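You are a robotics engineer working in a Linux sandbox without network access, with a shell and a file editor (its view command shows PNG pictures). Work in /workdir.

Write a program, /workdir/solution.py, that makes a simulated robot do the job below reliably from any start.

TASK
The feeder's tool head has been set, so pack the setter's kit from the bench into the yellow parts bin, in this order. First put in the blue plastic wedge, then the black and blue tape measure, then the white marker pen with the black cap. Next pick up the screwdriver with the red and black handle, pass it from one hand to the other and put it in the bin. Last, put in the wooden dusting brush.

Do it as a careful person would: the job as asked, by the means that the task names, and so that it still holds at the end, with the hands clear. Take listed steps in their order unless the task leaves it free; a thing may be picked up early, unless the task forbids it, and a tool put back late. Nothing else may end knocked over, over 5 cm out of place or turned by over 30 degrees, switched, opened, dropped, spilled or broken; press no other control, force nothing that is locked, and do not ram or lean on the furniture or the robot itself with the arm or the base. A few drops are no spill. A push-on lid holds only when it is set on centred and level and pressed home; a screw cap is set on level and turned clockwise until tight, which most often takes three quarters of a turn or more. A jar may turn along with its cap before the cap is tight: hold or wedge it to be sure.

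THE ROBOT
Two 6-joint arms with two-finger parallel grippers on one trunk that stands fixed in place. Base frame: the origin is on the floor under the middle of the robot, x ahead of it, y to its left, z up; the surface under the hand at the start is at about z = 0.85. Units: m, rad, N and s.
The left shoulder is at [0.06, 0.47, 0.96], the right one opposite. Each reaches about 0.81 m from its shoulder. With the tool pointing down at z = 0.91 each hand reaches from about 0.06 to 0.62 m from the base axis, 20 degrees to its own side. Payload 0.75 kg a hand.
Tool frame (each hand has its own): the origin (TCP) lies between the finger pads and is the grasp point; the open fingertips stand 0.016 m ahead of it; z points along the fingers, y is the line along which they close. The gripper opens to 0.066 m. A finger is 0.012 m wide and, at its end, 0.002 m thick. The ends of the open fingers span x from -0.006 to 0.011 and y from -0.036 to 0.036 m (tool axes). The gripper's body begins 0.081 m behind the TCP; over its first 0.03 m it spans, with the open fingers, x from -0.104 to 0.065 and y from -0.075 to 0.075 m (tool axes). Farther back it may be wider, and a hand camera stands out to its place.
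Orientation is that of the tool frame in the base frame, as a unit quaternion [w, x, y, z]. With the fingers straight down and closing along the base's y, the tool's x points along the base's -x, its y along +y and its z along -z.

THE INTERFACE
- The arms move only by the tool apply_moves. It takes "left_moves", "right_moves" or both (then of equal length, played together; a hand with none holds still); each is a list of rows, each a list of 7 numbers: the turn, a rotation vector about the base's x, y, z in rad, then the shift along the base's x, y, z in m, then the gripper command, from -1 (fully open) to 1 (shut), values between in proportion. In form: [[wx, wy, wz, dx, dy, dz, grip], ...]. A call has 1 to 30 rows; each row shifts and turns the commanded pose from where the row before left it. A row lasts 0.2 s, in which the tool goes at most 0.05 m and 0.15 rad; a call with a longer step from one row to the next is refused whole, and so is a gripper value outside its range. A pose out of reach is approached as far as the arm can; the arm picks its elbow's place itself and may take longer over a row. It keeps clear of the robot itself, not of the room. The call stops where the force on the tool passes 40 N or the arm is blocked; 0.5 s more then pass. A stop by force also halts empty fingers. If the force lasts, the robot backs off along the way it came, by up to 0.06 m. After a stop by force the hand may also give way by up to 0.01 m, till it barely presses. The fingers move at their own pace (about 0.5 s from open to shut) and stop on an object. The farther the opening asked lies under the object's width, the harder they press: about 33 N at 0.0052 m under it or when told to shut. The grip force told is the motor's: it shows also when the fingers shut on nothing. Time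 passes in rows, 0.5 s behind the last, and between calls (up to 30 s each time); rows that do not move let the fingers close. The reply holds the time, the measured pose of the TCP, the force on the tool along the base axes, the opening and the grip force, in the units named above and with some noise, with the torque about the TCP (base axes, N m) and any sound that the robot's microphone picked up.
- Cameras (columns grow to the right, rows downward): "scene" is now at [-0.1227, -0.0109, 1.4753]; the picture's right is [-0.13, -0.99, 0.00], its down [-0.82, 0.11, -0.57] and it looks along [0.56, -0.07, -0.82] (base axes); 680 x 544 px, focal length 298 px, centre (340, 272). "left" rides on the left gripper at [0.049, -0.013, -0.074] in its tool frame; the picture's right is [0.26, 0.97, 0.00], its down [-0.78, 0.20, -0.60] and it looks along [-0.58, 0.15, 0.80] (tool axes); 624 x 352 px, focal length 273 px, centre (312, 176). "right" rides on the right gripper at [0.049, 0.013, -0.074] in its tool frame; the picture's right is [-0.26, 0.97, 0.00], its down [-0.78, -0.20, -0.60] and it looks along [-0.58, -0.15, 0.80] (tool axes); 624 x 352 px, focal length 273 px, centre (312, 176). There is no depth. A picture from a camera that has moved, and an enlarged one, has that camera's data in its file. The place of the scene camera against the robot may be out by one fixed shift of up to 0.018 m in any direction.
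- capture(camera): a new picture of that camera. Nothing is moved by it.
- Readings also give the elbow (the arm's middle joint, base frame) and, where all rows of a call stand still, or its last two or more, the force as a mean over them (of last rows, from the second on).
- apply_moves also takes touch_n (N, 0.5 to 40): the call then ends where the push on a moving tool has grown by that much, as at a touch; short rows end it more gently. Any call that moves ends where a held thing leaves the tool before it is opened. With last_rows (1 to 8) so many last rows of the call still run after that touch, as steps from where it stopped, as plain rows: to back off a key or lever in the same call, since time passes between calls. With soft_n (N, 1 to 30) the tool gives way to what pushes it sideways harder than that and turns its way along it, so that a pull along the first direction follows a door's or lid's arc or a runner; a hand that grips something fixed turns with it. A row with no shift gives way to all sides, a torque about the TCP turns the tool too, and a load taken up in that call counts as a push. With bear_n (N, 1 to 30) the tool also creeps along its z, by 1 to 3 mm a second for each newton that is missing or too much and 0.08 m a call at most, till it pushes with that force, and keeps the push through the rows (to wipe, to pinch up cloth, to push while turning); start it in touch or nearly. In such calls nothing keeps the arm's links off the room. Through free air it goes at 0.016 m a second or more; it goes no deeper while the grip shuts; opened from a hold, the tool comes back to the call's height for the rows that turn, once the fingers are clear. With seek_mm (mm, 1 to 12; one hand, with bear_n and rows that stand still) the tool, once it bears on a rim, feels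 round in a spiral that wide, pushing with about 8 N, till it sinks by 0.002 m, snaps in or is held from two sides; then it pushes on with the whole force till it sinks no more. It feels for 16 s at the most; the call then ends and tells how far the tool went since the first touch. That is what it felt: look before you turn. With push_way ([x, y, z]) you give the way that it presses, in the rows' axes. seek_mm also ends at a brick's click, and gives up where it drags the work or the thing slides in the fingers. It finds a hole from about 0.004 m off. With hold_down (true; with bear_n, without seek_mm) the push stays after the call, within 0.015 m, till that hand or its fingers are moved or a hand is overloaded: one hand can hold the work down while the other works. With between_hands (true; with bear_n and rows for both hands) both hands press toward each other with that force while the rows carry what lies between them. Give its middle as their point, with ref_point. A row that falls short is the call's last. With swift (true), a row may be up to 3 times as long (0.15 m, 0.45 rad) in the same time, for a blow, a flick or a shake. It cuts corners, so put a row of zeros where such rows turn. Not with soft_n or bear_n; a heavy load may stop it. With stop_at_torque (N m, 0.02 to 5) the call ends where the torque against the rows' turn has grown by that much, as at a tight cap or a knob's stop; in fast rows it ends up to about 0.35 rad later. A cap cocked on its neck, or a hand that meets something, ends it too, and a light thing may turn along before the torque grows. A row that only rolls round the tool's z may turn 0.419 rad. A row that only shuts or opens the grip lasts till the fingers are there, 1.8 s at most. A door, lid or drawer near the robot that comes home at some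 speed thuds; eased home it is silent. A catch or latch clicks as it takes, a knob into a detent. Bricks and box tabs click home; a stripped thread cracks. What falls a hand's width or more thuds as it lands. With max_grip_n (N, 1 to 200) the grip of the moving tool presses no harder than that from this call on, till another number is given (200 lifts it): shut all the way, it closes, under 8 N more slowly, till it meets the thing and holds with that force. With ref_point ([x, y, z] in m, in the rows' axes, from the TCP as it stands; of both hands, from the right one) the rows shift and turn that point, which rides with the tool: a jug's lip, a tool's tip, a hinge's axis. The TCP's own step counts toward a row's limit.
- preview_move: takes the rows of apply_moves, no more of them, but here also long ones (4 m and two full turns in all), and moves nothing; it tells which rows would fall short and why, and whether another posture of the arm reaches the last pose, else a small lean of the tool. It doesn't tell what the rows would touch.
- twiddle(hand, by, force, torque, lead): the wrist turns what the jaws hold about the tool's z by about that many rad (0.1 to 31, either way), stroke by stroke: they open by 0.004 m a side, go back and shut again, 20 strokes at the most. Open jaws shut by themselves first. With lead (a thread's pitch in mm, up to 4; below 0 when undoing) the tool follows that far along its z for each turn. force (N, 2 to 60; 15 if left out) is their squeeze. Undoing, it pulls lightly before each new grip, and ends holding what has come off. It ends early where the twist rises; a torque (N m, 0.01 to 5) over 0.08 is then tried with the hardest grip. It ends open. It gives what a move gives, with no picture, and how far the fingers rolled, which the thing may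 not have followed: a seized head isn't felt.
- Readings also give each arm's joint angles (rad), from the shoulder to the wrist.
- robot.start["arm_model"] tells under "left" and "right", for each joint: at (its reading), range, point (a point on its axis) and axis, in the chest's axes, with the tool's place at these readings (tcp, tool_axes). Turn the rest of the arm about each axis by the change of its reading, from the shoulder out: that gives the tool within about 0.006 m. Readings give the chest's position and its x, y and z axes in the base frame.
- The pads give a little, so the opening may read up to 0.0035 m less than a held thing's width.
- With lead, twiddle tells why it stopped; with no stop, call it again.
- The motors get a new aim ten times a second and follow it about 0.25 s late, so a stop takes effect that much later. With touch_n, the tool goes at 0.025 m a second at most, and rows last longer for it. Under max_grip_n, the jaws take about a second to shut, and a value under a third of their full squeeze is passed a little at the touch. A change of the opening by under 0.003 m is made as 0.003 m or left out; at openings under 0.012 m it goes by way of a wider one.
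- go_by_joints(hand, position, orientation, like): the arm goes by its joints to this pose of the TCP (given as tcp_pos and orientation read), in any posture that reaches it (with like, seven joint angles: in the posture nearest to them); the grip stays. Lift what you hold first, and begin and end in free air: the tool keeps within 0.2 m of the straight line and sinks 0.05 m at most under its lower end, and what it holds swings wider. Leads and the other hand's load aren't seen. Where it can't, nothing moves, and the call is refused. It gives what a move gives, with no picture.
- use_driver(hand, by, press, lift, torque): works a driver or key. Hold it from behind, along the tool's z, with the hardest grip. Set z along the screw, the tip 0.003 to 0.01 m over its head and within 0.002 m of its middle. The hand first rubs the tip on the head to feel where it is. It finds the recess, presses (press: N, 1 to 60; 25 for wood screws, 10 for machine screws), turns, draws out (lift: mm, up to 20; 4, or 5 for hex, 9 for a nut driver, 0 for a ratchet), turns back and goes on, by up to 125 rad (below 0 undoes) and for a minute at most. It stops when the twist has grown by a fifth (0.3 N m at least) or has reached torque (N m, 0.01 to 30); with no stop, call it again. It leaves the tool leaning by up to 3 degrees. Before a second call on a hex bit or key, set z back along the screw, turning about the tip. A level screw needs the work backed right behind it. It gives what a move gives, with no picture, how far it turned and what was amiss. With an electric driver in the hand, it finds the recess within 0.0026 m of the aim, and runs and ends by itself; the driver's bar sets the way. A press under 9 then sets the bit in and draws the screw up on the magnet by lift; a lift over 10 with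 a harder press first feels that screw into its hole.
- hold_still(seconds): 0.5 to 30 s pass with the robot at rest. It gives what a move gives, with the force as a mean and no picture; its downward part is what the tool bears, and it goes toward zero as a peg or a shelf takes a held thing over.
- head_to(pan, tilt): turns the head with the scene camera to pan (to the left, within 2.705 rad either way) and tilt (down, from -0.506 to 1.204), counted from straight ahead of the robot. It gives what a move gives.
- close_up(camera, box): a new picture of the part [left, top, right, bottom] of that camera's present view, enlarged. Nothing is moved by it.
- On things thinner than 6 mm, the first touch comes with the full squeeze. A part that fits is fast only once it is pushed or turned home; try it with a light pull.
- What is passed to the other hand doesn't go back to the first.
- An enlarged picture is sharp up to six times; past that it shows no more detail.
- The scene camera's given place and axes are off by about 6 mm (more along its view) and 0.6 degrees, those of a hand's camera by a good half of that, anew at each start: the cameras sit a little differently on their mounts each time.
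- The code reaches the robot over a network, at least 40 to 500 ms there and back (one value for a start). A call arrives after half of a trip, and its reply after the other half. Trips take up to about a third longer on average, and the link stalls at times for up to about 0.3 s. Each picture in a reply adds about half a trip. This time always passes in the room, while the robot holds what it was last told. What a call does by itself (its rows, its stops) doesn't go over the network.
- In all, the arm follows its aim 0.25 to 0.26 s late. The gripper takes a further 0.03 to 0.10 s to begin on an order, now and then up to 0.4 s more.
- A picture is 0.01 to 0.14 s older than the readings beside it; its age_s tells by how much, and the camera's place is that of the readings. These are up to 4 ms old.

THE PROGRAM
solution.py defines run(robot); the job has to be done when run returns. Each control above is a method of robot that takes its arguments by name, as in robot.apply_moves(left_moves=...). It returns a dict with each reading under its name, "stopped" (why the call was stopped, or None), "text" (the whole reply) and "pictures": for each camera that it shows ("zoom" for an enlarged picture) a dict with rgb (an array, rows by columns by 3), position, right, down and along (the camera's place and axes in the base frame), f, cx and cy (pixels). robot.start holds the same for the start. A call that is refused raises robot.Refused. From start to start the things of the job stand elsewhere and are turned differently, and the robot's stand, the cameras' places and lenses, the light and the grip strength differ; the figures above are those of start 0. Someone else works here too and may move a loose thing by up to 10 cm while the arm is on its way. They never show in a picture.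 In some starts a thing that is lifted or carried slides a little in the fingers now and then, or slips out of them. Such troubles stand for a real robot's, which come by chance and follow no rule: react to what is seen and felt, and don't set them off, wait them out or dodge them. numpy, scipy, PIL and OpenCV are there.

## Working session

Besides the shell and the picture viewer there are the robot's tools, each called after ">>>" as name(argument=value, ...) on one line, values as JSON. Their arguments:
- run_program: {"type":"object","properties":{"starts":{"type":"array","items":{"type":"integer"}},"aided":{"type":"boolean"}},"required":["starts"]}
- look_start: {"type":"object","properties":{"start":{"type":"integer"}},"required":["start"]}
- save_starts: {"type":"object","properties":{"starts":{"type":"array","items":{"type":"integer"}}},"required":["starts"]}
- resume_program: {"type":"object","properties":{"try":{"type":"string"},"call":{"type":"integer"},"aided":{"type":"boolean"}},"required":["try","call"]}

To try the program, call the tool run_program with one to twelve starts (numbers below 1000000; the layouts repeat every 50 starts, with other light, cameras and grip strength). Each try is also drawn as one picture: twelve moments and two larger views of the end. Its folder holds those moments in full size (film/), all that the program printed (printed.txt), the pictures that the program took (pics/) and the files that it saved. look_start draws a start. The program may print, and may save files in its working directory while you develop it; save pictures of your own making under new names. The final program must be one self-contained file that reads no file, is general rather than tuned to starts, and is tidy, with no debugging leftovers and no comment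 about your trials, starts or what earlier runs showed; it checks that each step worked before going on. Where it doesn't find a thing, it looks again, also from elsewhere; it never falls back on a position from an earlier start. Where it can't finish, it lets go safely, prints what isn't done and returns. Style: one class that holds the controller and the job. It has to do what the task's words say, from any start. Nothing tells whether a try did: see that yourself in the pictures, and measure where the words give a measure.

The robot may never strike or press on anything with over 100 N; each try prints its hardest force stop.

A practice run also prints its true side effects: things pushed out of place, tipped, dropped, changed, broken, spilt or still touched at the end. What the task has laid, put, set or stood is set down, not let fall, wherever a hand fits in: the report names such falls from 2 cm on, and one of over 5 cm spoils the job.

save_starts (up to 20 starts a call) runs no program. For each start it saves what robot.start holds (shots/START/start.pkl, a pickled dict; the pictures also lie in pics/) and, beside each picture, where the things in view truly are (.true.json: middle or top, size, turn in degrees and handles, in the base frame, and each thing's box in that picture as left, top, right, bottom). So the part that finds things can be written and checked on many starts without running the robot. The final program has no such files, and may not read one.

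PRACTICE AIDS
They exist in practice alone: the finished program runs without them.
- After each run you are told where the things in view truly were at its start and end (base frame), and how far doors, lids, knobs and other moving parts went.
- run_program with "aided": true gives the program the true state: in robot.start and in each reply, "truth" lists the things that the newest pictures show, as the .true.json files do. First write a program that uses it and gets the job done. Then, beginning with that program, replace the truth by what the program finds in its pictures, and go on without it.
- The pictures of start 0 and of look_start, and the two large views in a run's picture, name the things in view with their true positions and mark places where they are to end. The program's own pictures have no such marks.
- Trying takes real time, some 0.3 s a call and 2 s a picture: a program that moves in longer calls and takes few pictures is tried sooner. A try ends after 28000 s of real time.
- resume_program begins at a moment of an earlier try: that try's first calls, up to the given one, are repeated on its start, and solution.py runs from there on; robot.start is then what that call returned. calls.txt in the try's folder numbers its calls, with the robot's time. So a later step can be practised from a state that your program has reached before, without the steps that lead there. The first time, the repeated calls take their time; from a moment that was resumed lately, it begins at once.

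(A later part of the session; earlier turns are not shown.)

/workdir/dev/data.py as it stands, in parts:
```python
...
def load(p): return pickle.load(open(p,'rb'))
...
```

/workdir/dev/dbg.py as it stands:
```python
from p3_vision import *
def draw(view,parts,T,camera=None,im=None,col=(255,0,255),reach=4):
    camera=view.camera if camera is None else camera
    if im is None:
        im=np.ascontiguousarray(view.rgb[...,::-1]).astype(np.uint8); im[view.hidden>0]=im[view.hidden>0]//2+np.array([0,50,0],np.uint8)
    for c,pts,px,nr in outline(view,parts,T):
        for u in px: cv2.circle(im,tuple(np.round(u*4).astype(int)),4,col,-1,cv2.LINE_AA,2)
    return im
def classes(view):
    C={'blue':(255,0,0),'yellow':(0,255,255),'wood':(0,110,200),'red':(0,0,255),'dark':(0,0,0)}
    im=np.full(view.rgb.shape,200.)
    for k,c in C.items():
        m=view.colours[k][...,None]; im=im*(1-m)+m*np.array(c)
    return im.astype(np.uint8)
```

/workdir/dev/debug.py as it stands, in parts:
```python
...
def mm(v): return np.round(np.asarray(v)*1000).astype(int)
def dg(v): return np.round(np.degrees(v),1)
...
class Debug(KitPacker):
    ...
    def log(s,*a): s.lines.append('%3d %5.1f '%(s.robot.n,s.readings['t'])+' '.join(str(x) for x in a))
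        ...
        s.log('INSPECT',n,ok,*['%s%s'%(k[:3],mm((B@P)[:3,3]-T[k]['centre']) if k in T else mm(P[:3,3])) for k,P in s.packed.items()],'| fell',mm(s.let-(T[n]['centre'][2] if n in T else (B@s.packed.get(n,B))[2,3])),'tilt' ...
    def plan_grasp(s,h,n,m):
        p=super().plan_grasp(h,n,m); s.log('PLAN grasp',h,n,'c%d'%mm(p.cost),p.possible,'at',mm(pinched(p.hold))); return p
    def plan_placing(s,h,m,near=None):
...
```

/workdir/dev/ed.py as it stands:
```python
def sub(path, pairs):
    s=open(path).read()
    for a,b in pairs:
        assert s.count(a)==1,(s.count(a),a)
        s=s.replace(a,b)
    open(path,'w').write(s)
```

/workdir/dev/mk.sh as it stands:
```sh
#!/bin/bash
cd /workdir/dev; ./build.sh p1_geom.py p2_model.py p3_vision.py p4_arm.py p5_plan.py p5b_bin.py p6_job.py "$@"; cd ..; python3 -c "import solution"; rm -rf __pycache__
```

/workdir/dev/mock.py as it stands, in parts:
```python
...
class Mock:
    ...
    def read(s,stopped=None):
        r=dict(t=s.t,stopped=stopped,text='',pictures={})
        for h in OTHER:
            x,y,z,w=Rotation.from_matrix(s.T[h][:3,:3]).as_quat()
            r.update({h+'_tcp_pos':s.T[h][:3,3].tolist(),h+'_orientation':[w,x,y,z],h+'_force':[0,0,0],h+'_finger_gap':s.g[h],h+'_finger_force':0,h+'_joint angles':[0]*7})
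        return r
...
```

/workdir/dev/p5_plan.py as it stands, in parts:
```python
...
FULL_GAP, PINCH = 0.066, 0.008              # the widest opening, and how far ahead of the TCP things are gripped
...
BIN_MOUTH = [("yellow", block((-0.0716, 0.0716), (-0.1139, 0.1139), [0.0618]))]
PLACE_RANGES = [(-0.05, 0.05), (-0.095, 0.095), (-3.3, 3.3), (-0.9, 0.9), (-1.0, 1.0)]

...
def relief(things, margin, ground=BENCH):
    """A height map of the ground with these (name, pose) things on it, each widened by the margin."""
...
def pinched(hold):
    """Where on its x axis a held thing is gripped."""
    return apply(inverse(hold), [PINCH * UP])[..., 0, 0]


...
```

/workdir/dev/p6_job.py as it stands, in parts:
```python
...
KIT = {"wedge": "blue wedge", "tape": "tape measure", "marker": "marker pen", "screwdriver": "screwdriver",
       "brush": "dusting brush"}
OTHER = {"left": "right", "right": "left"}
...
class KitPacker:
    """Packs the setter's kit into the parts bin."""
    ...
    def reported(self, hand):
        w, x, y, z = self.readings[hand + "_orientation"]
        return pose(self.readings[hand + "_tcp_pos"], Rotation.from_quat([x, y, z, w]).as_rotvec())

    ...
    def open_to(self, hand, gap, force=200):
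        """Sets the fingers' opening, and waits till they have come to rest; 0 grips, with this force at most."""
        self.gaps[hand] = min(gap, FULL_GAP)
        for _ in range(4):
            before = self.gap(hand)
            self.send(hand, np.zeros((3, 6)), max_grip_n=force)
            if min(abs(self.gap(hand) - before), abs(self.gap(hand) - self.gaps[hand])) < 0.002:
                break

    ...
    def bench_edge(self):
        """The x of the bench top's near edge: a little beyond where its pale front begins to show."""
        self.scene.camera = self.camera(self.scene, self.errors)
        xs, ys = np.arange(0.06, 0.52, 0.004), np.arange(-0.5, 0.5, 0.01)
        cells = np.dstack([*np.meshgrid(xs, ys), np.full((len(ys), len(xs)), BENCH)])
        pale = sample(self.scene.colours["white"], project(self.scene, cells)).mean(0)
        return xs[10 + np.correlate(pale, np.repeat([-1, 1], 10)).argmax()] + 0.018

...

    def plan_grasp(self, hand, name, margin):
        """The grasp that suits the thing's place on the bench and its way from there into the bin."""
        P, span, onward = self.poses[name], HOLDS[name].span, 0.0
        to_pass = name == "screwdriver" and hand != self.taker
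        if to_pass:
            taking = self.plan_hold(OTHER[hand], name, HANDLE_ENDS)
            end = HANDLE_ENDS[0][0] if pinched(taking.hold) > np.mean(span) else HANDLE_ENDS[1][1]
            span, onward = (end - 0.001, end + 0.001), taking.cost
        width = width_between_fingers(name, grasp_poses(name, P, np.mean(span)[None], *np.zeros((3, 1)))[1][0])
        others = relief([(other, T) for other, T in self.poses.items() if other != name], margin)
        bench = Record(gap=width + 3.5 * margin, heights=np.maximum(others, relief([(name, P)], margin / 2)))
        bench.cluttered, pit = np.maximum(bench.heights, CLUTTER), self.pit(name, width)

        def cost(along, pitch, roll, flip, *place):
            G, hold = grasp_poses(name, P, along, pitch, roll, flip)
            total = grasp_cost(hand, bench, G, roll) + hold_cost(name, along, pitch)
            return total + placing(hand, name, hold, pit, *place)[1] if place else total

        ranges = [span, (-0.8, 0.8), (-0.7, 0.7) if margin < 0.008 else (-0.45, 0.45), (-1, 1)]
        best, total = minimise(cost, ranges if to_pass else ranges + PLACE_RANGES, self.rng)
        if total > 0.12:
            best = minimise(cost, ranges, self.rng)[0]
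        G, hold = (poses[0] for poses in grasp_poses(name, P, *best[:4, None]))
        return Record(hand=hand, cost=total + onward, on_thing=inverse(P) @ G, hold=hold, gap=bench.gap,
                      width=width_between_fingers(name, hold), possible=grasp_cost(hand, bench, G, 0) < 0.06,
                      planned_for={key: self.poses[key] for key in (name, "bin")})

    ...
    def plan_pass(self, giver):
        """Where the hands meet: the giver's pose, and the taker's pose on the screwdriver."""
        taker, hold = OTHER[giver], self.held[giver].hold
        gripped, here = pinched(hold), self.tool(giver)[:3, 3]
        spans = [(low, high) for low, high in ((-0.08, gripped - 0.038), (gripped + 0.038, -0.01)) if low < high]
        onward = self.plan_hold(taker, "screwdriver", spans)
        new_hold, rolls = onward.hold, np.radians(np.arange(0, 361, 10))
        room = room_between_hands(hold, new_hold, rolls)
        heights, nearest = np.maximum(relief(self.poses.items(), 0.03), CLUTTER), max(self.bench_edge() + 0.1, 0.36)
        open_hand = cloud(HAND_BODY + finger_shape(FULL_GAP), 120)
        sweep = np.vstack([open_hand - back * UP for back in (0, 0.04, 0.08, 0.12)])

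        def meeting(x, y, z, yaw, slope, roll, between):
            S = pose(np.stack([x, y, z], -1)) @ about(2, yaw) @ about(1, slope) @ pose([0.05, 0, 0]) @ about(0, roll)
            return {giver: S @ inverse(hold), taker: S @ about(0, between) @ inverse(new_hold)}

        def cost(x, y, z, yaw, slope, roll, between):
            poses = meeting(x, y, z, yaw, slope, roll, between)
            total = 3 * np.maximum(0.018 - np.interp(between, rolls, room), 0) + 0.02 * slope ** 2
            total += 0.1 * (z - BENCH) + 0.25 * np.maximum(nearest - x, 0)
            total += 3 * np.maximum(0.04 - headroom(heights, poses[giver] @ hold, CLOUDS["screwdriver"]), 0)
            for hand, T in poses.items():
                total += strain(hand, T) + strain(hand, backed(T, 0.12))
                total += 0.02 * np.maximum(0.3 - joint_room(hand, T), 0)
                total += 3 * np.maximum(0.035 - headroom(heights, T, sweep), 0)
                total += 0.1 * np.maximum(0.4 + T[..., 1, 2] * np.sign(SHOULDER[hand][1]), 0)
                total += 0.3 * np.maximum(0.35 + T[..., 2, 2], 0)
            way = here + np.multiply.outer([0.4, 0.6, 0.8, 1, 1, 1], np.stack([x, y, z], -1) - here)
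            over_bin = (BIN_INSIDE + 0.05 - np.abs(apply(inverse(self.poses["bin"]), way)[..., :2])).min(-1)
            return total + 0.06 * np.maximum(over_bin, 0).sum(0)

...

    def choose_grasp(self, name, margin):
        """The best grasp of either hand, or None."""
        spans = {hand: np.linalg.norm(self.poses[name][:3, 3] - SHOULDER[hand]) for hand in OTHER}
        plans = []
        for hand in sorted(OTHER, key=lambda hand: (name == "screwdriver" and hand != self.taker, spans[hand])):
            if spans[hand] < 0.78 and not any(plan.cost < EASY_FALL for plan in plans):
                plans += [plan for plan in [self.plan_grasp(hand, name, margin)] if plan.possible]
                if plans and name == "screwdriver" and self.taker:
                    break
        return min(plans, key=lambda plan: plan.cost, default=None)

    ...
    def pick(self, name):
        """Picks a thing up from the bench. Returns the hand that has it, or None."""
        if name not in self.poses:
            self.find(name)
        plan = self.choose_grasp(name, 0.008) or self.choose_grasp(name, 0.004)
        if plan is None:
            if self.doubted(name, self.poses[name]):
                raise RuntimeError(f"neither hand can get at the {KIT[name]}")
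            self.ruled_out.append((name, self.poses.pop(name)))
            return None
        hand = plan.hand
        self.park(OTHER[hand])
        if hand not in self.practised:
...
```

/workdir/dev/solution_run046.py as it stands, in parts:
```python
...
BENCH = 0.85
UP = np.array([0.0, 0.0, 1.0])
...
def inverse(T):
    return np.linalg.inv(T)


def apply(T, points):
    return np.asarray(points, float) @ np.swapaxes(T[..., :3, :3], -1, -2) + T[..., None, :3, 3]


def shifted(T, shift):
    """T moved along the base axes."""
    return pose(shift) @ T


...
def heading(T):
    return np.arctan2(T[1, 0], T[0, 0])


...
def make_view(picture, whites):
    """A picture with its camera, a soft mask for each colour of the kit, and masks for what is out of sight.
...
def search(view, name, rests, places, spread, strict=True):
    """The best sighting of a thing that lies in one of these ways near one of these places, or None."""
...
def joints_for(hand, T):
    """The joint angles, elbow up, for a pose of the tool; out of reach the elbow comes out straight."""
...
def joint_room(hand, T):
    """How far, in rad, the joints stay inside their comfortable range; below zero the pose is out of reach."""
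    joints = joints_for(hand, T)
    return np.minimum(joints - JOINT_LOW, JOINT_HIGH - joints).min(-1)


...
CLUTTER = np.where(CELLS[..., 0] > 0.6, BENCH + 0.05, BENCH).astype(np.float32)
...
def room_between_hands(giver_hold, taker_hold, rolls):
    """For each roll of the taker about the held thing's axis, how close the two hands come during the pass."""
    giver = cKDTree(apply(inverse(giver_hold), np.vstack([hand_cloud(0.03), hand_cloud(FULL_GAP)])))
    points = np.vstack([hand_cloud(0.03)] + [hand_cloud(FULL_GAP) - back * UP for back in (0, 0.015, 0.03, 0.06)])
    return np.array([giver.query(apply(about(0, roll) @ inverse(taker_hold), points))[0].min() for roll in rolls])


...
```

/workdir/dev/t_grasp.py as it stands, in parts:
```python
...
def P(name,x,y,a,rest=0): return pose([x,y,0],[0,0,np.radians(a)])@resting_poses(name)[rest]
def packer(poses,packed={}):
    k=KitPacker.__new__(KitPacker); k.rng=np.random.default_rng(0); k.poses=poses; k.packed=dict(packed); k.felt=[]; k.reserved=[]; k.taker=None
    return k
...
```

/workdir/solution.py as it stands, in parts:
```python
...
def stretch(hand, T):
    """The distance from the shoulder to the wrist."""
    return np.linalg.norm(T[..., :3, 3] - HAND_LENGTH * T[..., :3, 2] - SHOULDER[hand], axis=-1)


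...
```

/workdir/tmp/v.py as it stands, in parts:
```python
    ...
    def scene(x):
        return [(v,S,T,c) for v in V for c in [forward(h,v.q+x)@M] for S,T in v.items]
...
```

```bash
cd /workdir/dev; python3 - <<'E'
from ed import sub
sub('p5_plan.py',[('''PLACE_RANGES = [''','''# Ways to grasp, the safest first: the room left around other things, the fingers' spare opening, the most roll.
GRASP_STYLES = [(0.008, 0.028, 0.45), (0.004, 0.014, 0.7), (0.004, 0.04, 0.85)]
PLACE_RANGES = [''')])
sub('p6_job.py',[
('def plan_grasp(self, hand, name, margin):','def plan_grasp(self, hand, name, margin, spare, most_roll):'),
('''        bench = Record(gap=width + 3.5 * margin, heights=np.maximum(others, relief([(name, P)], margin / 2)))
''','''        bench = Record(gap=min(width + spare, FULL_GAP), heights=np.maximum(others, relief([(name, P)], margin / 2)))
'''),
('(-0.7, 0.7) if margin < 0.008 else (-0.45, 0.45)','(-most_roll, most_roll)'),
('def choose_grasp(self, name, margin):','def choose_grasp(self, name, style):'),
('[self.plan_grasp(hand, name, margin)]','[self.plan_grasp(hand, name, *style)]'),
('plan = self.choose_grasp(name, 0.008) or self.choose_grasp(name, 0.004)','plan = next(filter(None, (self.choose_grasp(name, style) for style in GRASP_STYLES)), None)'),
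])
sub('debug.py',[('''    def plan_grasp(s,h,n,m):
        p=super().plan_grasp(h,n,m); s.log('PLAN grasp',h,n,'c%d'%mm(p.cost),p.possible,'at',mm(pinched(p.hold))); return p''','''    def plan_grasp(s,h,n,*m):
        p=super().plan_grasp(h,n,*m); G=s.poses[n]@p.on_thing; s.log('PLAN grasp',h,n,m,'c%d'%mm(p.cost),p.possible,'at',mm(pinched(p.hold)),'roll',dg(np.arcsin(G[2,1])),'d',mm(stretch(h,G))); return p''')])
E
cat build.sh; cat > only.py <<'E'
from debug import *
#---8<---
for _n in list(KIT):
    if _n!='brush': del KIT[_n]
E
./mk.sh debug.py only.py; tail -5 ../solution.py
```

```text
#!/bin/bash
# usage: build.sh file...   (dev import headers up to the #---8<--- mark are dropped)
for f in "$@"; do if grep -q '^#---8<---' $f; then sed '1,/^#---8<---/d' $f; else cat $f; fi; done > /workdir/solution.py
    d.log('errors',dg(d.errors[:12]),mm(d.errors[12:15]),'mount',d.mount_match,'cpu',time.process_time()-t0)
    open('log.txt','w').write('\n'.join(d.lines)+'\n'); pickle.dump(d.views,open('log.pkl','wb')); pickle.dump(d.robot.calls,open('calls.pkl','wb'))
    print('packed',len(d.packed),*['%s %d'%(k.lower(),sum(k in l for l in d.lines)) for k in ('PICK','LOST','SETDOWN','stop:')],'cpu %d'%(time.process_time()-t0))
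for _n in list(KIT):
    if _n!='brush': del KIT[_n]
```

>>> run_program(starts=[47,97,147], aided=true)

```text
start 47: the program ran to its end; ended at 141 s after 77 calls; force stops 0; side effects: none; picture: runs/048_start47/film.png
truly, at the start (base frame, m): pile wedge middle [0.442, 0.15, 0.861], turned -136.0 degrees; parts bin middle [0.439, -0.014, 0.912], turned -85.0 degrees; tape measure middle [0.387, -0.198, 0.883], turned 35.0 degrees; marker pen middle [0.396, 0.341, 0.859], turned -121.0 degrees; cross screwdriver middle [0.464, -0.384, 0.865], turned -35.0 degrees; dusting brush middle [0.657, 0.12, 0.873], turned -127.0 degrees
truly, at the end (base frame, m): pile wedge middle [0.442, 0.15, 0.861], turned -136.0 degrees; parts bin middle [0.439, -0.014, 0.912], turned -85.0 degrees; tape measure middle [0.387, -0.198, 0.883], turned 35.0 degrees; marker pen middle [0.396, 0.341, 0.859], turned -121.0 degrees; cross screwdriver middle [0.464, -0.384, 0.865], turned -35.0 degrees; dusting brush middle [0.4, -0.023, 0.877], turned 148.0 degrees
packed 1 pick 2 lost 0 setdown 0 stop: 1 cpu 29

start 97: the program ran to its end; ended at 137 s after 71 calls; force stops 0; side effects: none; picture: runs/048_start97/film.png
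truly, at the start (base frame, m): pile wedge middle [0.442, 0.15, 0.861], turned -136.0 degrees; parts bin middle [0.439, -0.014, 0.912], turned -85.0 degrees; tape measure middle [0.387, -0.198, 0.883], turned 35.0 degrees; marker pen middle [0.396, 0.341, 0.859], turned -121.0 degrees; cross screwdriver middle [0.464, -0.384, 0.865], turned -35.0 degrees; dusting brush middle [0.657, 0.12, 0.873], turned -127.0 degrees
truly, at the end (base frame, m): pile wedge middle [0.442, 0.15, 0.861], turned -136.0 degrees; parts bin middle [0.439, -0.014, 0.912], turned -85.0 degrees; tape measure middle [0.387, -0.198, 0.883], turned 35.0 degrees; marker pen middle [0.396, 0.341, 0.859], turned -121.0 degrees; cross screwdriver middle [0.464, -0.384, 0.865], turned -35.0 degrees; dusting brush middle [0.397, -0.02, 0.877], turned 153.0 degrees
packed 1 pick 1 lost 0 setdown 0 stop: 0 cpu 19

start 147: the program ran to its end; ended at 133 s after 79 calls; force stops 0; side effects: none; picture: runs/048_start147/film.png
truly, at the start (base frame, m): pile wedge middle [0.442, 0.15, 0.861], turned -136.0 degrees; parts bin middle [0.439, -0.014, 0.912], turned -85.0 degrees; tape measure middle [0.387, -0.198, 0.883], turned 35.0 degrees; marker pen middle [0.396, 0.341, 0.859], turned -121.0 degrees; cross screwdriver middle [0.464, -0.384, 0.865], turned -35.0 degrees; dusting brush middle [0.657, 0.12, 0.873], turned -127.0 degrees
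truly, at the end (base frame, m): pile wedge middle [0.442, 0.15, 0.861], turned -136.0 degrees; parts bin middle [0.439, -0.014, 0.912], turned -85.0 degrees; tape measure middle [0.387, -0.198, 0.883], turned 35.0 degrees; marker pen middle [0.396, 0.341, 0.859], turned -121.0 degrees; cross screwdriver middle [0.464, -0.384, 0.865], turned -35.0 degrees; dusting brush middle [0.4, -0.016, 0.877], turned 140.0 degrees
packed 1 pick 2 lost 0 setdown 0 stop: 0 cpu 29
```

```bash
cd /workdir; for s in 47 97 147; do echo == $s; n=$(grep -n "PICK brush" runs/048_start$s/log.txt | head -1 | cut -d: -f1); tail -n +$n runs/048_start$s/log.txt | grep -v "fuse\|stage\|errors" | cut -c1-170 ; done
```

```text
== 47
  8   8.9 PICK brush edge 0.330
  8   8.9 PLAN grasp left brush (0.008, 0.028, 0.45) c827 False at -26 roll -25.8 d 630
  8   8.9 PLAN grasp left brush (0.004, 0.014, 0.7) c431 False at -20 roll -38.8 d 589
  8   8.9 PLAN grasp left brush (0.004, 0.04, 0.85) c85 True at -17 roll -38.8 d 589
 11  33.4 view 3 left
 11  33.4   discover bin True
 14  44.0 view 4 left
 17  52.5 view 5 left
 20  57.4 view 6 scene
 21  57.4 view 7 left
 21  57.4 PICK brush edge 0.314
 21  57.4 PLAN grasp left brush (0.008, 0.028, 0.45) c634 False at -27 roll -25.8 d 611
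 21  57.4 PLAN grasp left brush (0.004, 0.014, 0.7) c378 False at 30 roll 33.9 d 589
 21  57.4 PLAN grasp left brush (0.004, 0.04, 0.85) c66 True at 1 roll -33.0 d 589
 24  68.1 view 8 scene
 25  68.1 view 9 left
 27  70.3 view 10 left
 34  77.7 ease left [0 0 0] [-0.   0.1  0.2] F [17.7, -10.0, 2.5]
 36  80.5 grip left 0 -> 42.8 25.6
 38  81.8 view 11 left
 38  81.8 hold brush q [0.89] moved [3 0 3] [ 0.1 -1.9 -0.8] gap 39.1 ERR [-10  -5   1] yaw 1 slope 2/21
 38  81.8 PLAN place left c10 fall 6 [  1 -42] [56.3 -0.6  0.7] z 902 tilt 9.0
 39  83.8 reset left lag -39 moved [-1  1 -8] 
 41  88.1 view 12 left
 41  88.1 hold brush q [0.86] moved [0 0 0] [ 0.  -0.   0.1] gap 39.1 ERR [-4  4 -2] yaw 1 slope 22/23
 42  88.1 view 13 scene
 42  88.1 PLAN place left c10 fall 6 [  1 -43] [54.7 -0.3  0.8] z 901 tilt 8.7
 59 105.9 ease left [ 0 -1  7] [-0.7 -0.5 -0.1] F [-17.7, 25.5, -0.1]
 60 105.9 view 14 left
 60 105.9 hold brush q [0.86] moved [0 0 0] [-0.  -0.2 -0. ] gap 39.1 ERR [-3  3 -3] yaw 1 slope 1/21
 61 105.9 view 15 scene
 61 105.9 RELEASE brush lowest 5 middle 12 balance 12
 62 105.9    stop: stopped in row 3 (left hand): the held thing left the tool; the commanded pose is now the 
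 63 109.5 reset left lag 0 moved [0 0 0] 
 64 110.8 grip left 0 -> 35.9 4.9
 65 112.3 grip left 49 -> 48.8 0.1
 70 118.0 reset left lag -32 moved [ 0  0 -3] 
 72 122.5 view 16 left
 75 133.4 view 17 left
 77 140.3 view 18 scene
 77 140.3 INSPECT brush True bru[6 4 2] | fell 4 tilt 0
== 97
  8  10.5 PICK brush edge 0.298
  8  10.5 PLAN grasp left brush (0.008, 0.028, 0.45) c206 False at -21 roll -25.8 d 599
  8  10.5 PLAN grasp left brush (0.004, 0.014, 0.7) c326 False at 30 roll 30.1 d 589
  8  10.5 PLAN grasp left brush (0.004, 0.04, 0.85) c54 True at -8 roll -29.1 d 589
 11  33.5 view 3 left
 14  44.5 view 4 left
 17  54.0 view 5 left
 20  59.2 view 6 scene
 21  59.2 view 7 left
 23  61.9 view 8 left
 31  71.9 ease left [-1  0 -5] [-0.9 -1.5 -0.4] F [-10.0, 6.6, 1.6]
 34  76.3 grip left 0 -> 39.0 33.5
 36  77.6 view 9 left
 36  77.6 hold brush q [0.89] moved [2 0 4] [ 0.  -3.1 -0.7] gap 39.0 ERR [-2 -6  0] yaw 1 slope 3/19
 36  77.6 PLAN place left c8 fall 5 [  6 -42] [56.8 -0.   0.2] z 902 tilt 8.0
 37  80.2 reset left lag -39 moved [-2  1 -9] 
 39  84.7 view 10 left
 39  84.7 hold brush q [0.87] moved [-1  0  0] [0.  0.3 0.2] gap 38.9 ERR [-1 -1 -2] yaw -0 slope 19/20
 40  84.7 view 11 scene
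 40  84.7 PLAN place left c7 fall 5 [  7 -44] [54.6 -0.4  0.5] z 902 tilt 8.7
 55 102.8 ease left [ 0 -1  7] [-0.5 -0.3  0. ] F [-16.6, 24.2, 1.9]
 56 102.8 view 12 left
 56 102.8 hold brush q [0.88] moved [1 0 0] [-0.  -0.6 -0.2] gap 38.9 ERR [-3  0 -3] yaw -1 slope 2/20
 57 102.8 view 13 scene
 57 102.8 RELEASE brush lowest 6 middle 12 balance 12
 58 105.5 grip left 0 -> 39.3 4.6
 59 107.1 grip left 49 -> 49.3 0.0
 64 113.8 reset left lag -29 moved [-1  0 -5] 
 66 118.5 view 14 left
 69 129.3 view 15 left
 71 136.8 view 16 scene
 71 136.8 INSPECT brush True bru[-1  3  2] | fell 4 tilt 0
== 147
  8   8.6 PICK brush edge 0.326
  8   8.6 PLAN grasp left brush (0.008, 0.028, 0.45) c919 False at -27 roll -25.8 d 639
  8   8.6 PLAN grasp left brush (0.004, 0.014, 0.7) c489 False at -36 roll -40.1 d 592
  8   8.6 PLAN grasp left brush (0.004, 0.04, 0.85) c144 True at -31 roll -39.8 d 593
 11  33.0 view 3 left
 14  43.2 view 4 left
 17  51.9 view 5 left
 17  51.9   discover bin True
 20  56.4 view 6 scene
 21  56.4 view 7 left
 21  56.4 PICK brush edge 0.318
 21  56.4 PLAN grasp left brush (0.008, 0.028, 0.45) c702 False at -19 roll -25.8 d 618
 21  56.4 PLAN grasp left brush (0.004, 0.014, 0.7) c400 False at -24 roll -34.9 d 589
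 21  56.4 PLAN grasp left brush (0.004, 0.04, 0.85) c70 True at 13 roll -35.4 d 589
 24  66.3 view 8 scene
 25  66.3 view 9 left
 27  68.0 view 10 left
 34  74.7 ease left [ 2 -1 -1] [-0.2 -0.4 -0. ] F [6.1, -3.3, 3.9]
 38  78.9 grip left 0 -> 40.6 32.4
 40  80.7 view 11 left
 40  80.7 hold brush q [0.87] moved [3 0 3] [-0.  -1.6 -0.3] gap 38.9 ERR [-5 -8  5] yaw 1 slope 2/22
 40  80.7 PLAN place left c8 fall 5 [  5 -48] [43.4 -0.3  0.2] z 901 tilt 14.3
 41  82.4 reset left lag -40 moved [-1  1 -7] 
 43  87.0 view 12 left
 43  87.0 hold brush q [0.84] moved [-1  0  0] [ 0.  -0.5  0.1] gap 38.9 ERR [-6  2  2] yaw -0 slope 22/24
 44  87.0 view 13 scene
 44  87.0 PLAN place left c8 fall 5 [  3 -47] [46.9 -0.2  0.1] z 901 tilt 13.7
 63 103.2 ease left [ 0 -1  5] [-0.3 -0.2 -0.1] F [-16.1, 25.1, -0.6]
 64 103.2 view 14 left
 64 103.2 hold brush q [0.84] moved [0 0 0] [-0.1 -1.4 -0.2] gap 38.9 ERR [-5  1  1] yaw -1 slope 2/19
 65 103.2 view 15 scene
 65 103.2 RELEASE brush lowest 2 middle 9 balance 9
 66 104.8 grip left 0 -> 39.5 5.4
 67 106.2 grip left 49 -> 49.3 0.0
 72 111.6 reset left lag -28 moved [ 0  0 -4] 
 74 116.2 view 16 left
 77 126.5 view 17 left
 79 133.2 view 18 scene
 79 133.2 INSPECT brush True bru[7 1 1] | fell 4 tilt 0
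```

```bash
cd /workdir/dev; cat > t_slips.py <<'E'
import pickle,glob,re,numpy as np,sys
from p6_job import *
np.set_printoptions(precision=3,suppress=True,linewidth=200)
for f in sorted(glob.glob('/workdir/runs/*_start*/calls.pkl')):
    if f.split('/')[-2][:3]<sys.argv[1]: continue
    C=pickle.load(open(f,'rb')); V=None
    for i,(k,kw,o,cmd) in enumerate(C):
        if o.get('stopped') and 'left the tool' in o['stopped']:
            if V is None: V=pickle.load(open(f.replace('calls','log'),'rb'))
            h='left' if 'left hand' in o['stopped'] else 'right'
            b=[r for r in V if r['n']<=i and h in r['held']]
            if not b: continue
            n=b[-1]['held'][h][0]; a=[r for r in V if r['n']>i+1]
            if kw.get('max_grip_n',200)<10: continue
            t=a[min(2,len(a)-1)]['truth'].get(n); p=np.array(o[h+'_tcp_pos']); rows=kw.get(h+'_moves',[])
            B=b[-1]['poses']['bin']
            print(f.split('/')[-2],i+1,n,h,o['stopped'][11:18],'of',len(rows),'at',p,'->',np.array(t['centre'])-p if t else None,'from',b[-1]['tools'][h][:3,3])
E
python3 t_slips.py 020
```

```text
044_start182 329 marker right row 5 ( of 30 at [ 0.385 -0.021  1.025] -> [-0.041  0.012 -0.166] from [ 0.374 -0.026  0.93 ]
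045_start173 47 wedge left row 5 ( of 14 at [0.482 0.23  1.03 ] -> [-0.007 -0.019 -0.169] from [0.48  0.257 0.932]
045_start173 258 marker left row 23  of 30 at [0.467 0.279 0.997] -> [ 0.168 -0.034 -0.138] from [0.383 0.403 0.931]
047_start46 235 screwdriver right row 18  of 18 at [ 0.382 -0.133  1.018] -> [-0.125  0.044 -0.16 ] from [ 0.536 -0.119  0.934]
```

```bash
cd /workdir/dev; python3 sv.py 047_start46 52,53,54,56,57,59,62,63 4 420 n; python3 - <<'E'
import pickle,numpy as np
V=pickle.load(open('/workdir/runs/047_start46/log.pkl','rb'))
for i in (46,48,51,52,53,54,57,62,63): print(i,V[i]['truth']['screwdriver'], V[i]['errors'][12:15].round(3))
E
```

```text
46 {'name': 'cross screwdriver', 'centre': [0.529, -0.114, 0.865], 'size': [0.204, 0.034, 0.031], 'yaw': 164.0, 'tilt': 0, 'foot_top_z': [0.85, 0.881], 'handles': [[0.583, -0.13, 0.865]]} [0.006 0.02  0.005]
48 {'name': 'cross screwdriver', 'centre': [0.529, -0.114, 0.865], 'size': [0.204, 0.034, 0.031], 'yaw': 164.0, 'tilt': 0, 'foot_top_z': [0.85, 0.881], 'handles': [[0.583, -0.13, 0.865]]} [0.006 0.02  0.005]
51 {'name': 'cross screwdriver', 'centre': [0.529, -0.114, 0.865], 'size': [0.204, 0.034, 0.031], 'yaw': 164.0, 'tilt': 0, 'foot_top_z': [0.85, 0.881], 'handles': [[0.583, -0.13, 0.865]]} [0.006 0.02  0.005]
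52 {'name': 'cross screwdriver', 'centre': [0.528, -0.114, 0.926], 'size': [0.204, 0.034, 0.031], 'yaw': 165.0, 'tilt': 4, 'foot_top_z': [0.906, 0.946], 'handles': [[0.583, -0.129, 0.928]]} [0.006 0.02  0.005]
53 {'name': 'cross screwdriver', 'centre': [0.257, -0.089, 0.858], 'size': [0.204, 0.034, 0.031], 'yaw': -147.0, 'tilt': 8, 'foot_top_z': [0.829, 0.887], 'handles': [[0.304, -0.058, 0.865]]} [0.006 0.02  0.005]
54 {'name': 'cross screwdriver', 'centre': [0.257, -0.089, 0.858], 'size': [0.204, 0.034, 0.031], 'yaw': -147.0, 'tilt': 8, 'foot_top_z': [0.829, 0.887], 'handles': [[0.304, -0.058, 0.865]]} [0.006 0.02  0.005]
57 {'name': 'cross screwdriver', 'centre': [0.257, -0.089, 0.858], 'size': [0.204, 0.034, 0.031], 'yaw': -147.0, 'tilt': 8, 'foot_top_z': [0.829, 0.887], 'handles': [[0.304, -0.058, 0.865]]} [0.006 0.021 0.005]
62 {'name': 'cross screwdriver', 'centre': [0.375, -0.158, 0.996], 'size': [0.204, 0.034, 0.031], 'yaw': -130.0, 'tilt': 67, 'foot_top_z': [0.966, 1.027], 'handles': [[0.41, -0.114, 1.001]]} [0.006 0.021 0.006]
63 {'name': 'cross screwdriver', 'centre': [0.375, -0.158, 0.996], 'size': [0.204, 0.034, 0.031], 'yaw': -130.0, 'tilt': 67, 'foot_top_z': [0.966, 1.027], 'handles': [[0.41, -0.114, 1.001]]} [0.006 0.022 0.006]
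```

View /workdir/tmp/a.png

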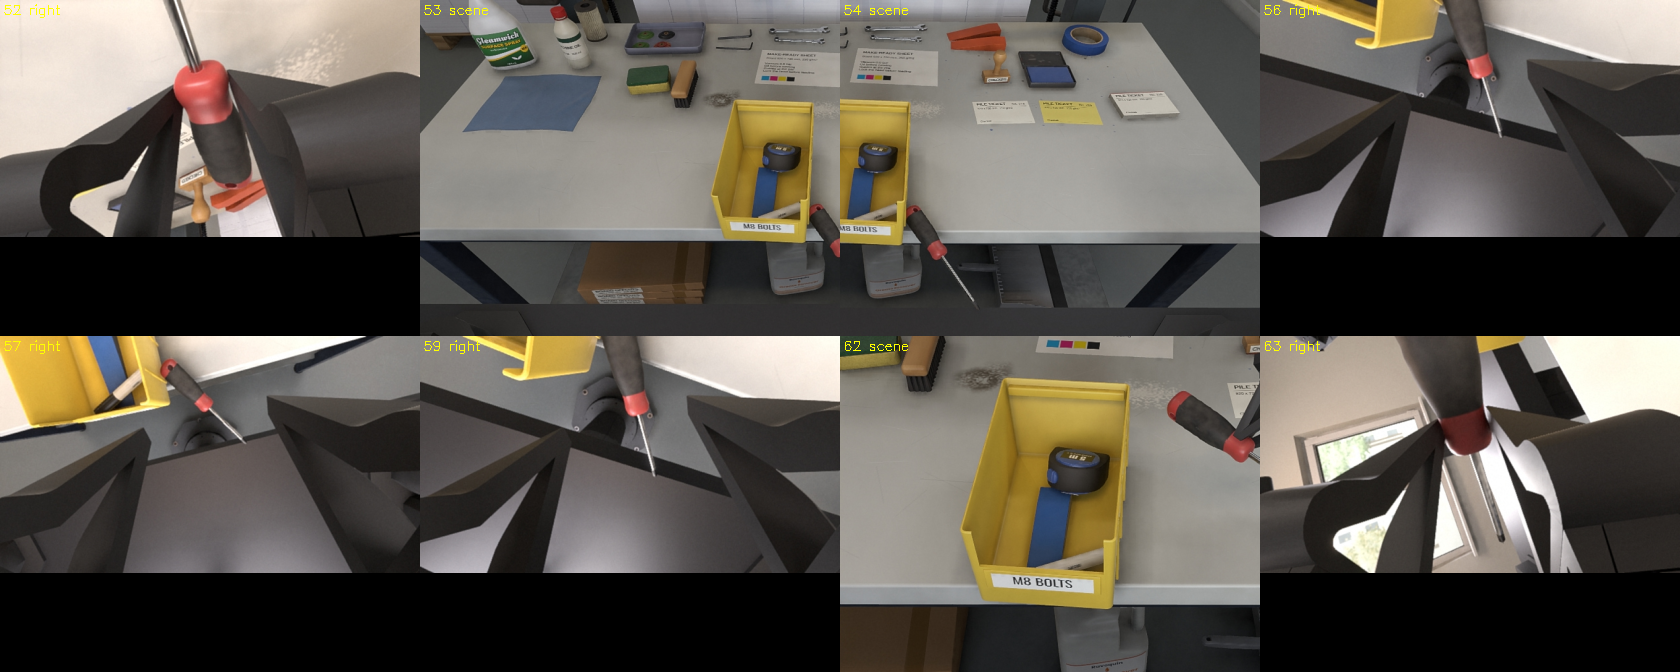

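```bash
cd /workdir/dev; cat > t_passlog.py <<'E'
import glob,re,sys,json
E={}
for f in sorted(glob.glob('/workdir/runs/*_start*/log.txt')):
    t=open(f).read(); s=int(re.search(r'start(\d+)',f).group(1))
    e=re.findall(r'edge ([\d.]+)',t); p=re.findall(r'PLAN pass \[(.*?)\] giver at (\S+) taker at (\S+)',t)
    if e:
        E[s%50]=float(e[-1])
        if p and f.split('/')[-2][:3]>=sys.argv[1]:
            x,y,z=map(float,p[0][0].split()); print(f.split('/')[-2],'edge',e[-1],'pass x-edge %.3f y %.2f z %.3f'%(x-float(e[-1]),y,z-.85),p[0][1:])
json.dump(E,open('edges.json','w')); print(len(E))
E
python3 t_passlog.py 000; cat t_edge2.py | head -30
```

```text
044_start159 edge 0.258 pass x-edge 0.136 y -0.21 z 0.144 ('-14', '-77')
044_start161 edge 0.354 pass x-edge 0.090 y 0.13 z 0.203 ('-15', '-64')
044_start163 edge 0.214 pass x-edge 0.110 y 0.18 z 0.075 ('-14', '-79')
044_start164 edge 0.210 pass x-edge 0.116 y 0.15 z 0.074 ('-16', '-73')
044_start170 edge 0.306 pass x-edge 0.130 y -0.19 z 0.084 ('-16', '-69')
044_start174 edge 0.306 pass x-edge 0.087 y -0.18 z 0.096 ('-18', '-74')
044_start177 edge 0.254 pass x-edge 0.097 y -0.23 z 0.084 ('-15', '-79')
044_start182 edge 0.302 pass x-edge 0.079 y -0.16 z 0.074 ('-16', '-60')
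045_start171 edge 0.258 pass x-edge 0.095 y -0.21 z 0.072 ('-17', '-55')
045_start172 edge 0.302 pass x-edge 0.071 y -0.16 z 0.135 ('-17', '-57')
045_start173 edge 0.302 pass x-edge 0.099 y -0.18 z 0.074 ('-63', '-18')
045_start175 edge 0.202 pass x-edge 0.125 y 0.09 z 0.071 ('-15', '-69')
045_start176 edge 0.258 pass x-edge 0.145 y -0.17 z 0.171 ('-16', '-54')
045_start178 edge 0.258 pass x-edge 0.133 y -0.15 z 0.075 ('-17', '-59')
045_start179 edge 0.262 pass x-edge 0.088 y -0.16 z 0.076 ('-16', '-54')
045_start180 edge 0.306 pass x-edge 0.134 y -0.17 z 0.183 ('-16', '-54')
045_start181 edge 0.258 pass x-edge 0.129 y -0.15 z 0.099 ('-17', '-58')
045_start183 edge 0.210 pass x-edge 0.206 y -0.07 z 0.196 ('-16', '-54')
047_start46 edge 0.302 pass x-edge 0.084 y -0.14 z 0.174 ('-17', '-55')
047_start47 edge 0.302 pass x-edge 0.136 y -0.15 z 0.192 ('-16', '-59')
20
import sys,pickle,glob
from p6_job import *
out=[]
for d in sorted(glob.glob('/workdir/runs/03[168]_*')+glob.glob('/workdir/runs/029_*')):
    V=pickle.load(open(d+'/log.pkl','rb')); r=V[0]; p=dict(r['pic']); p['rgb']=cv2.imdecode(p['rgb'],1)[...,::-1]
    k=KitPacker.__new__(KitPacker); k.scene=make_view(p,[]); k.scene.source='scene'; k.scene.given=k.scene.camera; k.errors=([v for v in V if v['held']]+V[-1:])[0]['errors']
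    out.append('%.3f'%k.bench_edge())
print(*sorted(out))
```

```bash
cd /workdir/dev; cat > t_edges.py <<'E'
import sys,pickle,glob,re,json
from p6_job import *
E=json.load(open('edges.json'))
for d in sorted(glob.glob('/workdir/runs/0[234]*_start*'))[::-1]:
    s=str(int(re.search(r'start(\d+)',d).group(1))%50)
    if s in E: continue
    try:
        V=pickle.load(open(d+'/log.pkl','rb')); r=V[0]; p=dict(r['pic']); p['rgb']=cv2.imdecode(p['rgb'],1)[...,::-1]
        k=KitPacker.__new__(KitPacker); k.scene=make_view(p,[]); k.scene.source='scene'; k.scene.given=k.scene.camera; k.errors=([v for v in V if v['held']]+V[-1:])[0]['errors']
        E[s]=round(float(k.bench_edge()),3)
    except Exception as e: pass
json.dump(E,open('edges.json','w')); print(len(E),E)
E
python3 t_edges.py
cat > t_pass.py <<'E'
import os; os.environ['OMP_NUM_THREADS']=os.environ['OPENBLAS_NUM_THREADS']='1'
from t_grasp import *
import json,multiprocessing as mp,pickle,p6_job
cv2.setNumThreads(1)
L=json.load(open('layouts.json')); E=json.load(open('edges.json'))
def case(s):
    k=packer({n:P(n,*L[s][n]) for n in ('bin','screwdriver','brush')})
    f='../tmp/pass_%s.pkl'%s
    if not os.path.exists(f): pickle.dump(k.choose_grasp('screwdriver',GRASP_STYLES[0]),open(f,'wb'))
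    g=pickle.load(open(f,'rb')); G=shifted(k.poses.pop('screwdriver')@g.on_thing,.06*UP)
    k.held={g.hand:Record(name='screwdriver',hold=g.hold)}; k.tool=lambda h:G; k.bench_edge=lambda:E[s]
    p=k.plan_pass(g.hand); S=p.giver@g.hold; T=S@p.on_thing; t=OTHER[g.hand]
    H=apply(S,[[-.05,0,0]])[0]
    room=room_between_hands(g.hold,inverse(p.on_thing),[0])[0]
    return [int(s),E[s],H[0]-E[s],H[1],H[2]-BENCH,np.degrees(heading(S)),np.degrees(np.arcsin(S[2,0])),np.degrees(np.arccos(-p.giver[2,2])),np.degrees(np.arccos(-T[2,2])),p.giver[0,2],stretch(g.hand,p.giver),stretch(t,T),min(joint_room(g.hand,p.giver),joint_room(t,T)),room,np.abs(joints_for(g.hand,p.giver)-joints_for(g.hand,G)).max()]
if __name__=='__main__':
    R=np.array(mp.Pool(2).map(case,sorted(E,key=int)))
    print(' s edge  x-edge y   z    yaw slope tiltG tiltT zx   strG strT jroom room turn')
    if len(sys.argv)>1:
        for r in R: print('%2d %.2f %.3f %5.2f %.3f %4d %3d %3d %3d %5.2f %.3f %.3f %.2f %.3f %.1f'%tuple(r))
    R[:,5]=np.abs(R[:,5])
    for q in (0,10,50,90,100): print('%2d %.2f %.3f %5.2f %.3f %4d %3d %3d %3d %5.2f %.3f %.3f %.2f %.3f %.1f'%tuple([q,*np.percentile(R[:,1:],q,axis=0)]))
E
time python3 t_pass.py v
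```

```text
37 {'9': 0.258, '11': 0.354, '13': 0.214, '14': 0.21, '20': 0.306, '24': 0.306, '27': 0.254, '32': 0.302, '21': 0.258, '22': 0.302, '23': 0.302, '25': 0.202, '26': 0.258, '28': 0.258, '29': 0.262, '30': 0.306, '31': 0.258, '33': 0.21, '46': 0.302, '47': 0.298, '19': 0.262, '18': 0.254, '17': 0.306, '16': 0.258, '15': 0.21, '12': 0.25, '10': 0.21, '8': 0.25, '34': 0.206, '37': 0.294, '36': 0.206, '35': 0.254, '3': 0.302, '5': 0.258, '0': 0.202, '2': 0.306, '1': 0.21}
 s edge  x-edge y   z    yaw slope tiltG tiltT zx   strG strT jroom room turn
 0 0.20 0.157  0.20 0.106  -41   6  60  67  0.66 0.571 0.340 0.30 0.016 1.1
 1 0.21 0.151 -0.17 0.185   -4  -1  65  55  0.11 0.368 0.570 0.33 0.016 1.4
 2 0.31 0.102 -0.16 0.093   23  11  69  58 -0.25 0.457 0.571 0.27 0.015 1.8
 3 0.30 0.101 -0.15 0.070   -3   0  64  48  0.10 0.383 0.560 0.33 0.027 1.6
 5 0.26 0.126 -0.15 0.070   18   0  61  53 -0.22 0.436 0.557 0.32 0.016 1.9
 8 0.25 0.288 -0.02 0.180   -7  -2  64  51  0.15 0.569 0.564 0.30 0.019 1.7
 9 0.26 0.102 -0.20 0.070  -10  12  66  49  0.31 0.286 0.572 0.26 0.025 3.2
10 0.21 0.320 -0.02 0.090   -3   2  69  69  0.13 0.545 0.516 0.32 0.016 1.4
11 0.35 0.179  0.07 0.192  163  12  69  69  0.13 0.570 0.570 0.34 0.010 1.1
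12 0.25 0.116 -0.15 0.070   39   0  65  56 -0.53 0.486 0.555 0.32 0.014 2.6
13 0.21 0.146  0.18 0.070  176   0  53  44 -0.00 0.563 0.469 0.30 0.026 5.1
14 0.21 0.149  0.16 0.096  125  -1  69  69  0.74 0.551 0.481 0.31 0.014 2.0
15 0.21 0.154 -0.18 0.075   25   0  67  54 -0.34 0.429 0.565 0.28 0.013 1.2
16 0.26 0.281  0.03 0.117  -22  -4  53  68  0.32 0.571 0.563 0.30 0.018 2.2
17 0.31 0.103 -0.15 0.070  -10   2  66  51  0.23 0.359 0.566 0.29 0.014 1.7
18 0.25 0.106  0.07 0.070 -177  -5  30  60  0.00 0.528 0.509 0.47 0.021 1.0
19 0.26 0.100 -0.13 0.070   38   1  62  59 -0.49 0.485 0.529 0.30 0.014 3.4
20 0.31 0.100  0.16 0.070  167  -5  46  59  0.17 0.568 0.517 0.30 0.025 4.1
21 0.26 0.106 -0.17 0.112 -125 -11  68  51 -0.62 0.437 0.571 0.33 0.018 4.6
22 0.30 0.110 -0.14 0.126   -5  -3  69  51  0.12 0.396 0.568 0.36 0.013 1.5
23 0.30 0.100 -0.15 0.071    9   0  65  47 -0.10 0.421 0.569 0.30 0.018 2.7
24 0.31 0.102 -0.17 0.070  -23   6  62  45  0.44 0.319 0.570 0.30 0.031 3.8
25 0.20 0.158  0.18 0.070  176  -1  51  51  0.00 0.565 0.439 0.30 0.020 4.5
26 0.26 0.181 -0.13 0.120    2  -5  69  50 -0.02 0.450 0.571 0.33 0.013 1.4
27 0.25 0.106  0.18 0.070  -46   0  54  42  0.62 0.562 0.349 0.30 0.024 3.8
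28 0.26 0.103 -0.16 0.070   32   0  65  56 -0.44 0.455 0.557 0.31 0.013 1.1
29 0.26 0.099 -0.12 0.080 -119 -14  65  69 -0.76 0.494 0.493 0.23 0.017 3.3
30 0.31 0.103 -0.14 0.070   37   0  61  59 -0.50 0.523 0.554 0.30 0.013 1.0
31 0.26 0.110 -0.15 0.070  -10   0  64  42  0.22 0.326 0.558 0.34 0.022 2.8
32 0.30 0.101 -0.16 0.070  -16   0  59  44  0.30 0.348 0.567 0.32 0.018 2.6
33 0.21 0.268 -0.08 0.166    6  -7  68  51 -0.10 0.529 0.567 0.37 0.015 2.3
34 0.21 0.171 -0.16 0.070   32   3  67  57 -0.43 0.465 0.559 0.30 0.016 1.2
35 0.25 0.107  0.18 0.070  163  -2  46  58  0.18 0.570 0.459 0.30 0.019 4.1
36 0.21 0.155  0.17 0.070  154  -8  45  56  0.35 0.568 0.498 0.31 0.018 1.0
37 0.29 0.104 -0.15 0.070   19   0  64  54 -0.24 0.451 0.559 0.30 0.019 1.2
46 0.30 0.104 -0.11 0.166 -131  -3  64  43 -0.52 0.490 0.571 0.33 0.021 1.5
47 0.30 0.103 -0.14 0.179    6  -6  69  51 -0.09 0.442 0.568 0.36 0.017 1.3
 0 0.20 0.099 -0.20 0.070    2 -14  30  42 -0.76 0.286 0.340 0.23 0.010 1.0
10 0.21 0.101 -0.17 0.070    4  -6  49  44 -0.51 0.355 0.465 0.28 0.013 1.1
50 0.26 0.107 -0.14 0.070   25   0  64  54  0.00 0.485 0.559 0.30 0.017 1.8
90 0.31 0.216  0.18 0.171  165   6  69  68  0.38 0.569 0.571 0.35 0.025 4.1
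100 0.35 0.320  0.20 0.192  177  12  69  69  0.74 0.571 0.572 0.47 0.031 5.1
real	1m42.176s
user	2m55.934s
sys	0m7.431s
```

```bash
cd /workdir/dev; python3 - <<'E'
from ed import sub
sub('p6_job.py',[
('''        """Where the hands meet: the giver's pose, and the taker's pose on the screwdriver."""
''','''        """Where the hands meet: the giver's pose, and the taker's pose on the screwdriver.

        The place is low and well inside the bench's edge. The tip, round which it would roll, points away from there.
        """
'''),
('''heights, nearest = np.maximum(relief(self.poses.items(), 0.03), CLUTTER), max(self.bench_edge() + 0.1, 0.36)''','''heights, nearest = np.maximum(relief(self.poses.items(), 0.03), CLUTTER), max(self.bench_edge() + 0.12, 0.34)'''),
('''total += 0.1 * (z - BENCH) + 0.25 * np.maximum(nearest - x, 0)''','''total += 0.1 * (z - BENCH) + 0.25 * np.maximum(nearest + 0.5 * (z - BENCH) - x, 0) - 0.006 * np.cos(yaw)'''),
])
E
time python3 t_pass.py v
```

```text
 s edge  x-edge y   z    yaw slope tiltG tiltT zx   strG strT jroom room turn
 0 0.20 0.159  0.21 0.075  -42  17  68  68  0.74 0.573 0.444 0.20 0.011 1.3
 1 0.21 0.216  0.12 0.166  -14   5  54  69  0.31 0.572 0.402 0.32 0.016 1.2
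 2 0.31 0.216 -0.07 0.197   -5  -2  51  69  0.11 0.573 0.572 0.17 0.018 3.2
 3 0.30 0.138 -0.17 0.072   18   2  49  65 -0.16 0.483 0.574 0.18 0.016 1.0
 5 0.26 0.155 -0.15 0.070    0   0  63  46  0.04 0.405 0.570 0.30 0.018 1.8
 8 0.25 0.306 -0.04 0.186   -4   7  64  55  0.19 0.572 0.572 0.32 0.018 1.6
 9 0.26 0.161  0.17 0.092  -35  22  69  66  0.70 0.555 0.507 0.07 0.017 1.3
10 0.21 0.312 -0.05 0.092   -4   0  69  69  0.13 0.522 0.535 0.31 0.017 1.4
11 0.35 0.211  0.00 0.198  177   0  69  69 -0.01 0.572 0.574 0.30 0.010 1.5
12 0.25 0.155 -0.15 0.070   31   8  66  59 -0.38 0.483 0.565 0.26 0.016 2.5
13 0.21 0.161  0.15 0.070  -19  11  43  59  0.42 0.568 0.284 0.31 0.023 1.1
14 0.21 0.152  0.11 0.098  123   2  69  69  0.74 0.516 0.505 0.31 0.011 1.8
15 0.21 0.169 -0.17 0.072   25   3  68  54 -0.33 0.442 0.565 0.29 0.014 1.3
16 0.26 0.286  0.02 0.121  -20  -2  53  68  0.31 0.572 0.562 0.31 0.017 2.3
17 0.31 0.102  0.17 0.078  126   6  69  69  0.69 0.570 0.510 0.18 0.011 2.3
18 0.25 0.156  0.10 0.073  -25   6  36  67  0.38 0.566 0.328 0.36 0.019 3.1
19 0.26 0.155 -0.15 0.070   31   8  64  60 -0.36 0.493 0.561 0.27 0.016 3.3
20 0.31 0.099 -0.18 0.070   -7  13  54  52  0.30 0.352 0.572 0.25 0.022 2.7
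21 0.26 0.217 -0.12 0.192    0  -1  64  63 -0.15 0.536 0.572 0.29 0.018 2.5
22 0.30 0.220 -0.06 0.184    5   3  67  55 -0.01 0.568 0.567 0.34 0.013 1.5
23 0.30 0.153 -0.12 0.093   27   1  67  52 -0.37 0.543 0.572 0.30 0.019 2.4
24 0.31 0.094 -0.18 0.072  -18  -1  61  50  0.32 0.331 0.571 0.28 0.026 4.1
25 0.20 0.184  0.17 0.091  -36  10  51  69  0.59 0.572 0.351 0.32 0.018 0.8
26 0.26 0.188 -0.12 0.122    2  -6  68  50 -0.03 0.462 0.570 0.34 0.013 1.4
27 0.25 0.155  0.15 0.070  -26   4  46  50  0.42 0.572 0.331 0.30 0.019 2.7
28 0.26 0.229 -0.05 0.198  -10  -6  69  69  0.19 0.501 0.548 0.51 0.017 1.3
29 0.26 0.155 -0.15 0.070   35   2  63  59 -0.45 0.515 0.562 0.27 0.013 1.1
30 0.31 0.223 -0.08 0.198    2  -7  69  69 -0.03 0.568 0.571 0.31 0.017 1.2
31 0.26 0.155 -0.17 0.070   -1  16  65  52  0.20 0.367 0.570 0.26 0.021 3.0
32 0.30 0.155 -0.15 0.070  -27   0  63  46  0.45 0.367 0.571 0.30 0.025 2.7
33 0.21 0.269 -0.08 0.163    5  -7  69  50 -0.08 0.525 0.570 0.34 0.014 2.3
34 0.21 0.172 -0.16 0.070   29   3  67  55 -0.39 0.460 0.557 0.31 0.013 1.2
35 0.25 0.171  0.17 0.105  -43  10  60  60  0.70 0.576 0.439 0.27 0.023 0.8
36 0.21 0.230 -0.16 0.192  -14  -3  58  63  0.23 0.429 0.576 0.28 0.019 1.3
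37 0.29 0.157 -0.12 0.070   14   5  67  53 -0.13 0.485 0.561 0.30 0.017 1.3
46 0.30 0.196 -0.09 0.181   -5  22  68  54  0.05 0.521 0.571 0.14 0.022 1.7
47 0.30 0.219 -0.12 0.196    3  -7  69  69 -0.04 0.547 0.582 0.22 0.018 1.2
 0 0.20 0.094 -0.18 0.070    0  -7  36  46 -0.45 0.331 0.284 0.07 0.010 0.8
10 0.21 0.146 -0.17 0.070    2  -6  50  50 -0.36 0.390 0.381 0.18 0.012 1.1
50 0.26 0.169 -0.08 0.092   18   3  65  60  0.13 0.525 0.565 0.30 0.017 1.5
90 0.31 0.246  0.17 0.197   42  14  69  69  0.69 0.572 0.573 0.34 0.023 3.0
100 0.35 0.312  0.21 0.198  177  22  69  69  0.74 0.576 0.582 0.51 0.026 4.1
real	0m50.846s
user	1m26.662s
sys	0m5.317s
```

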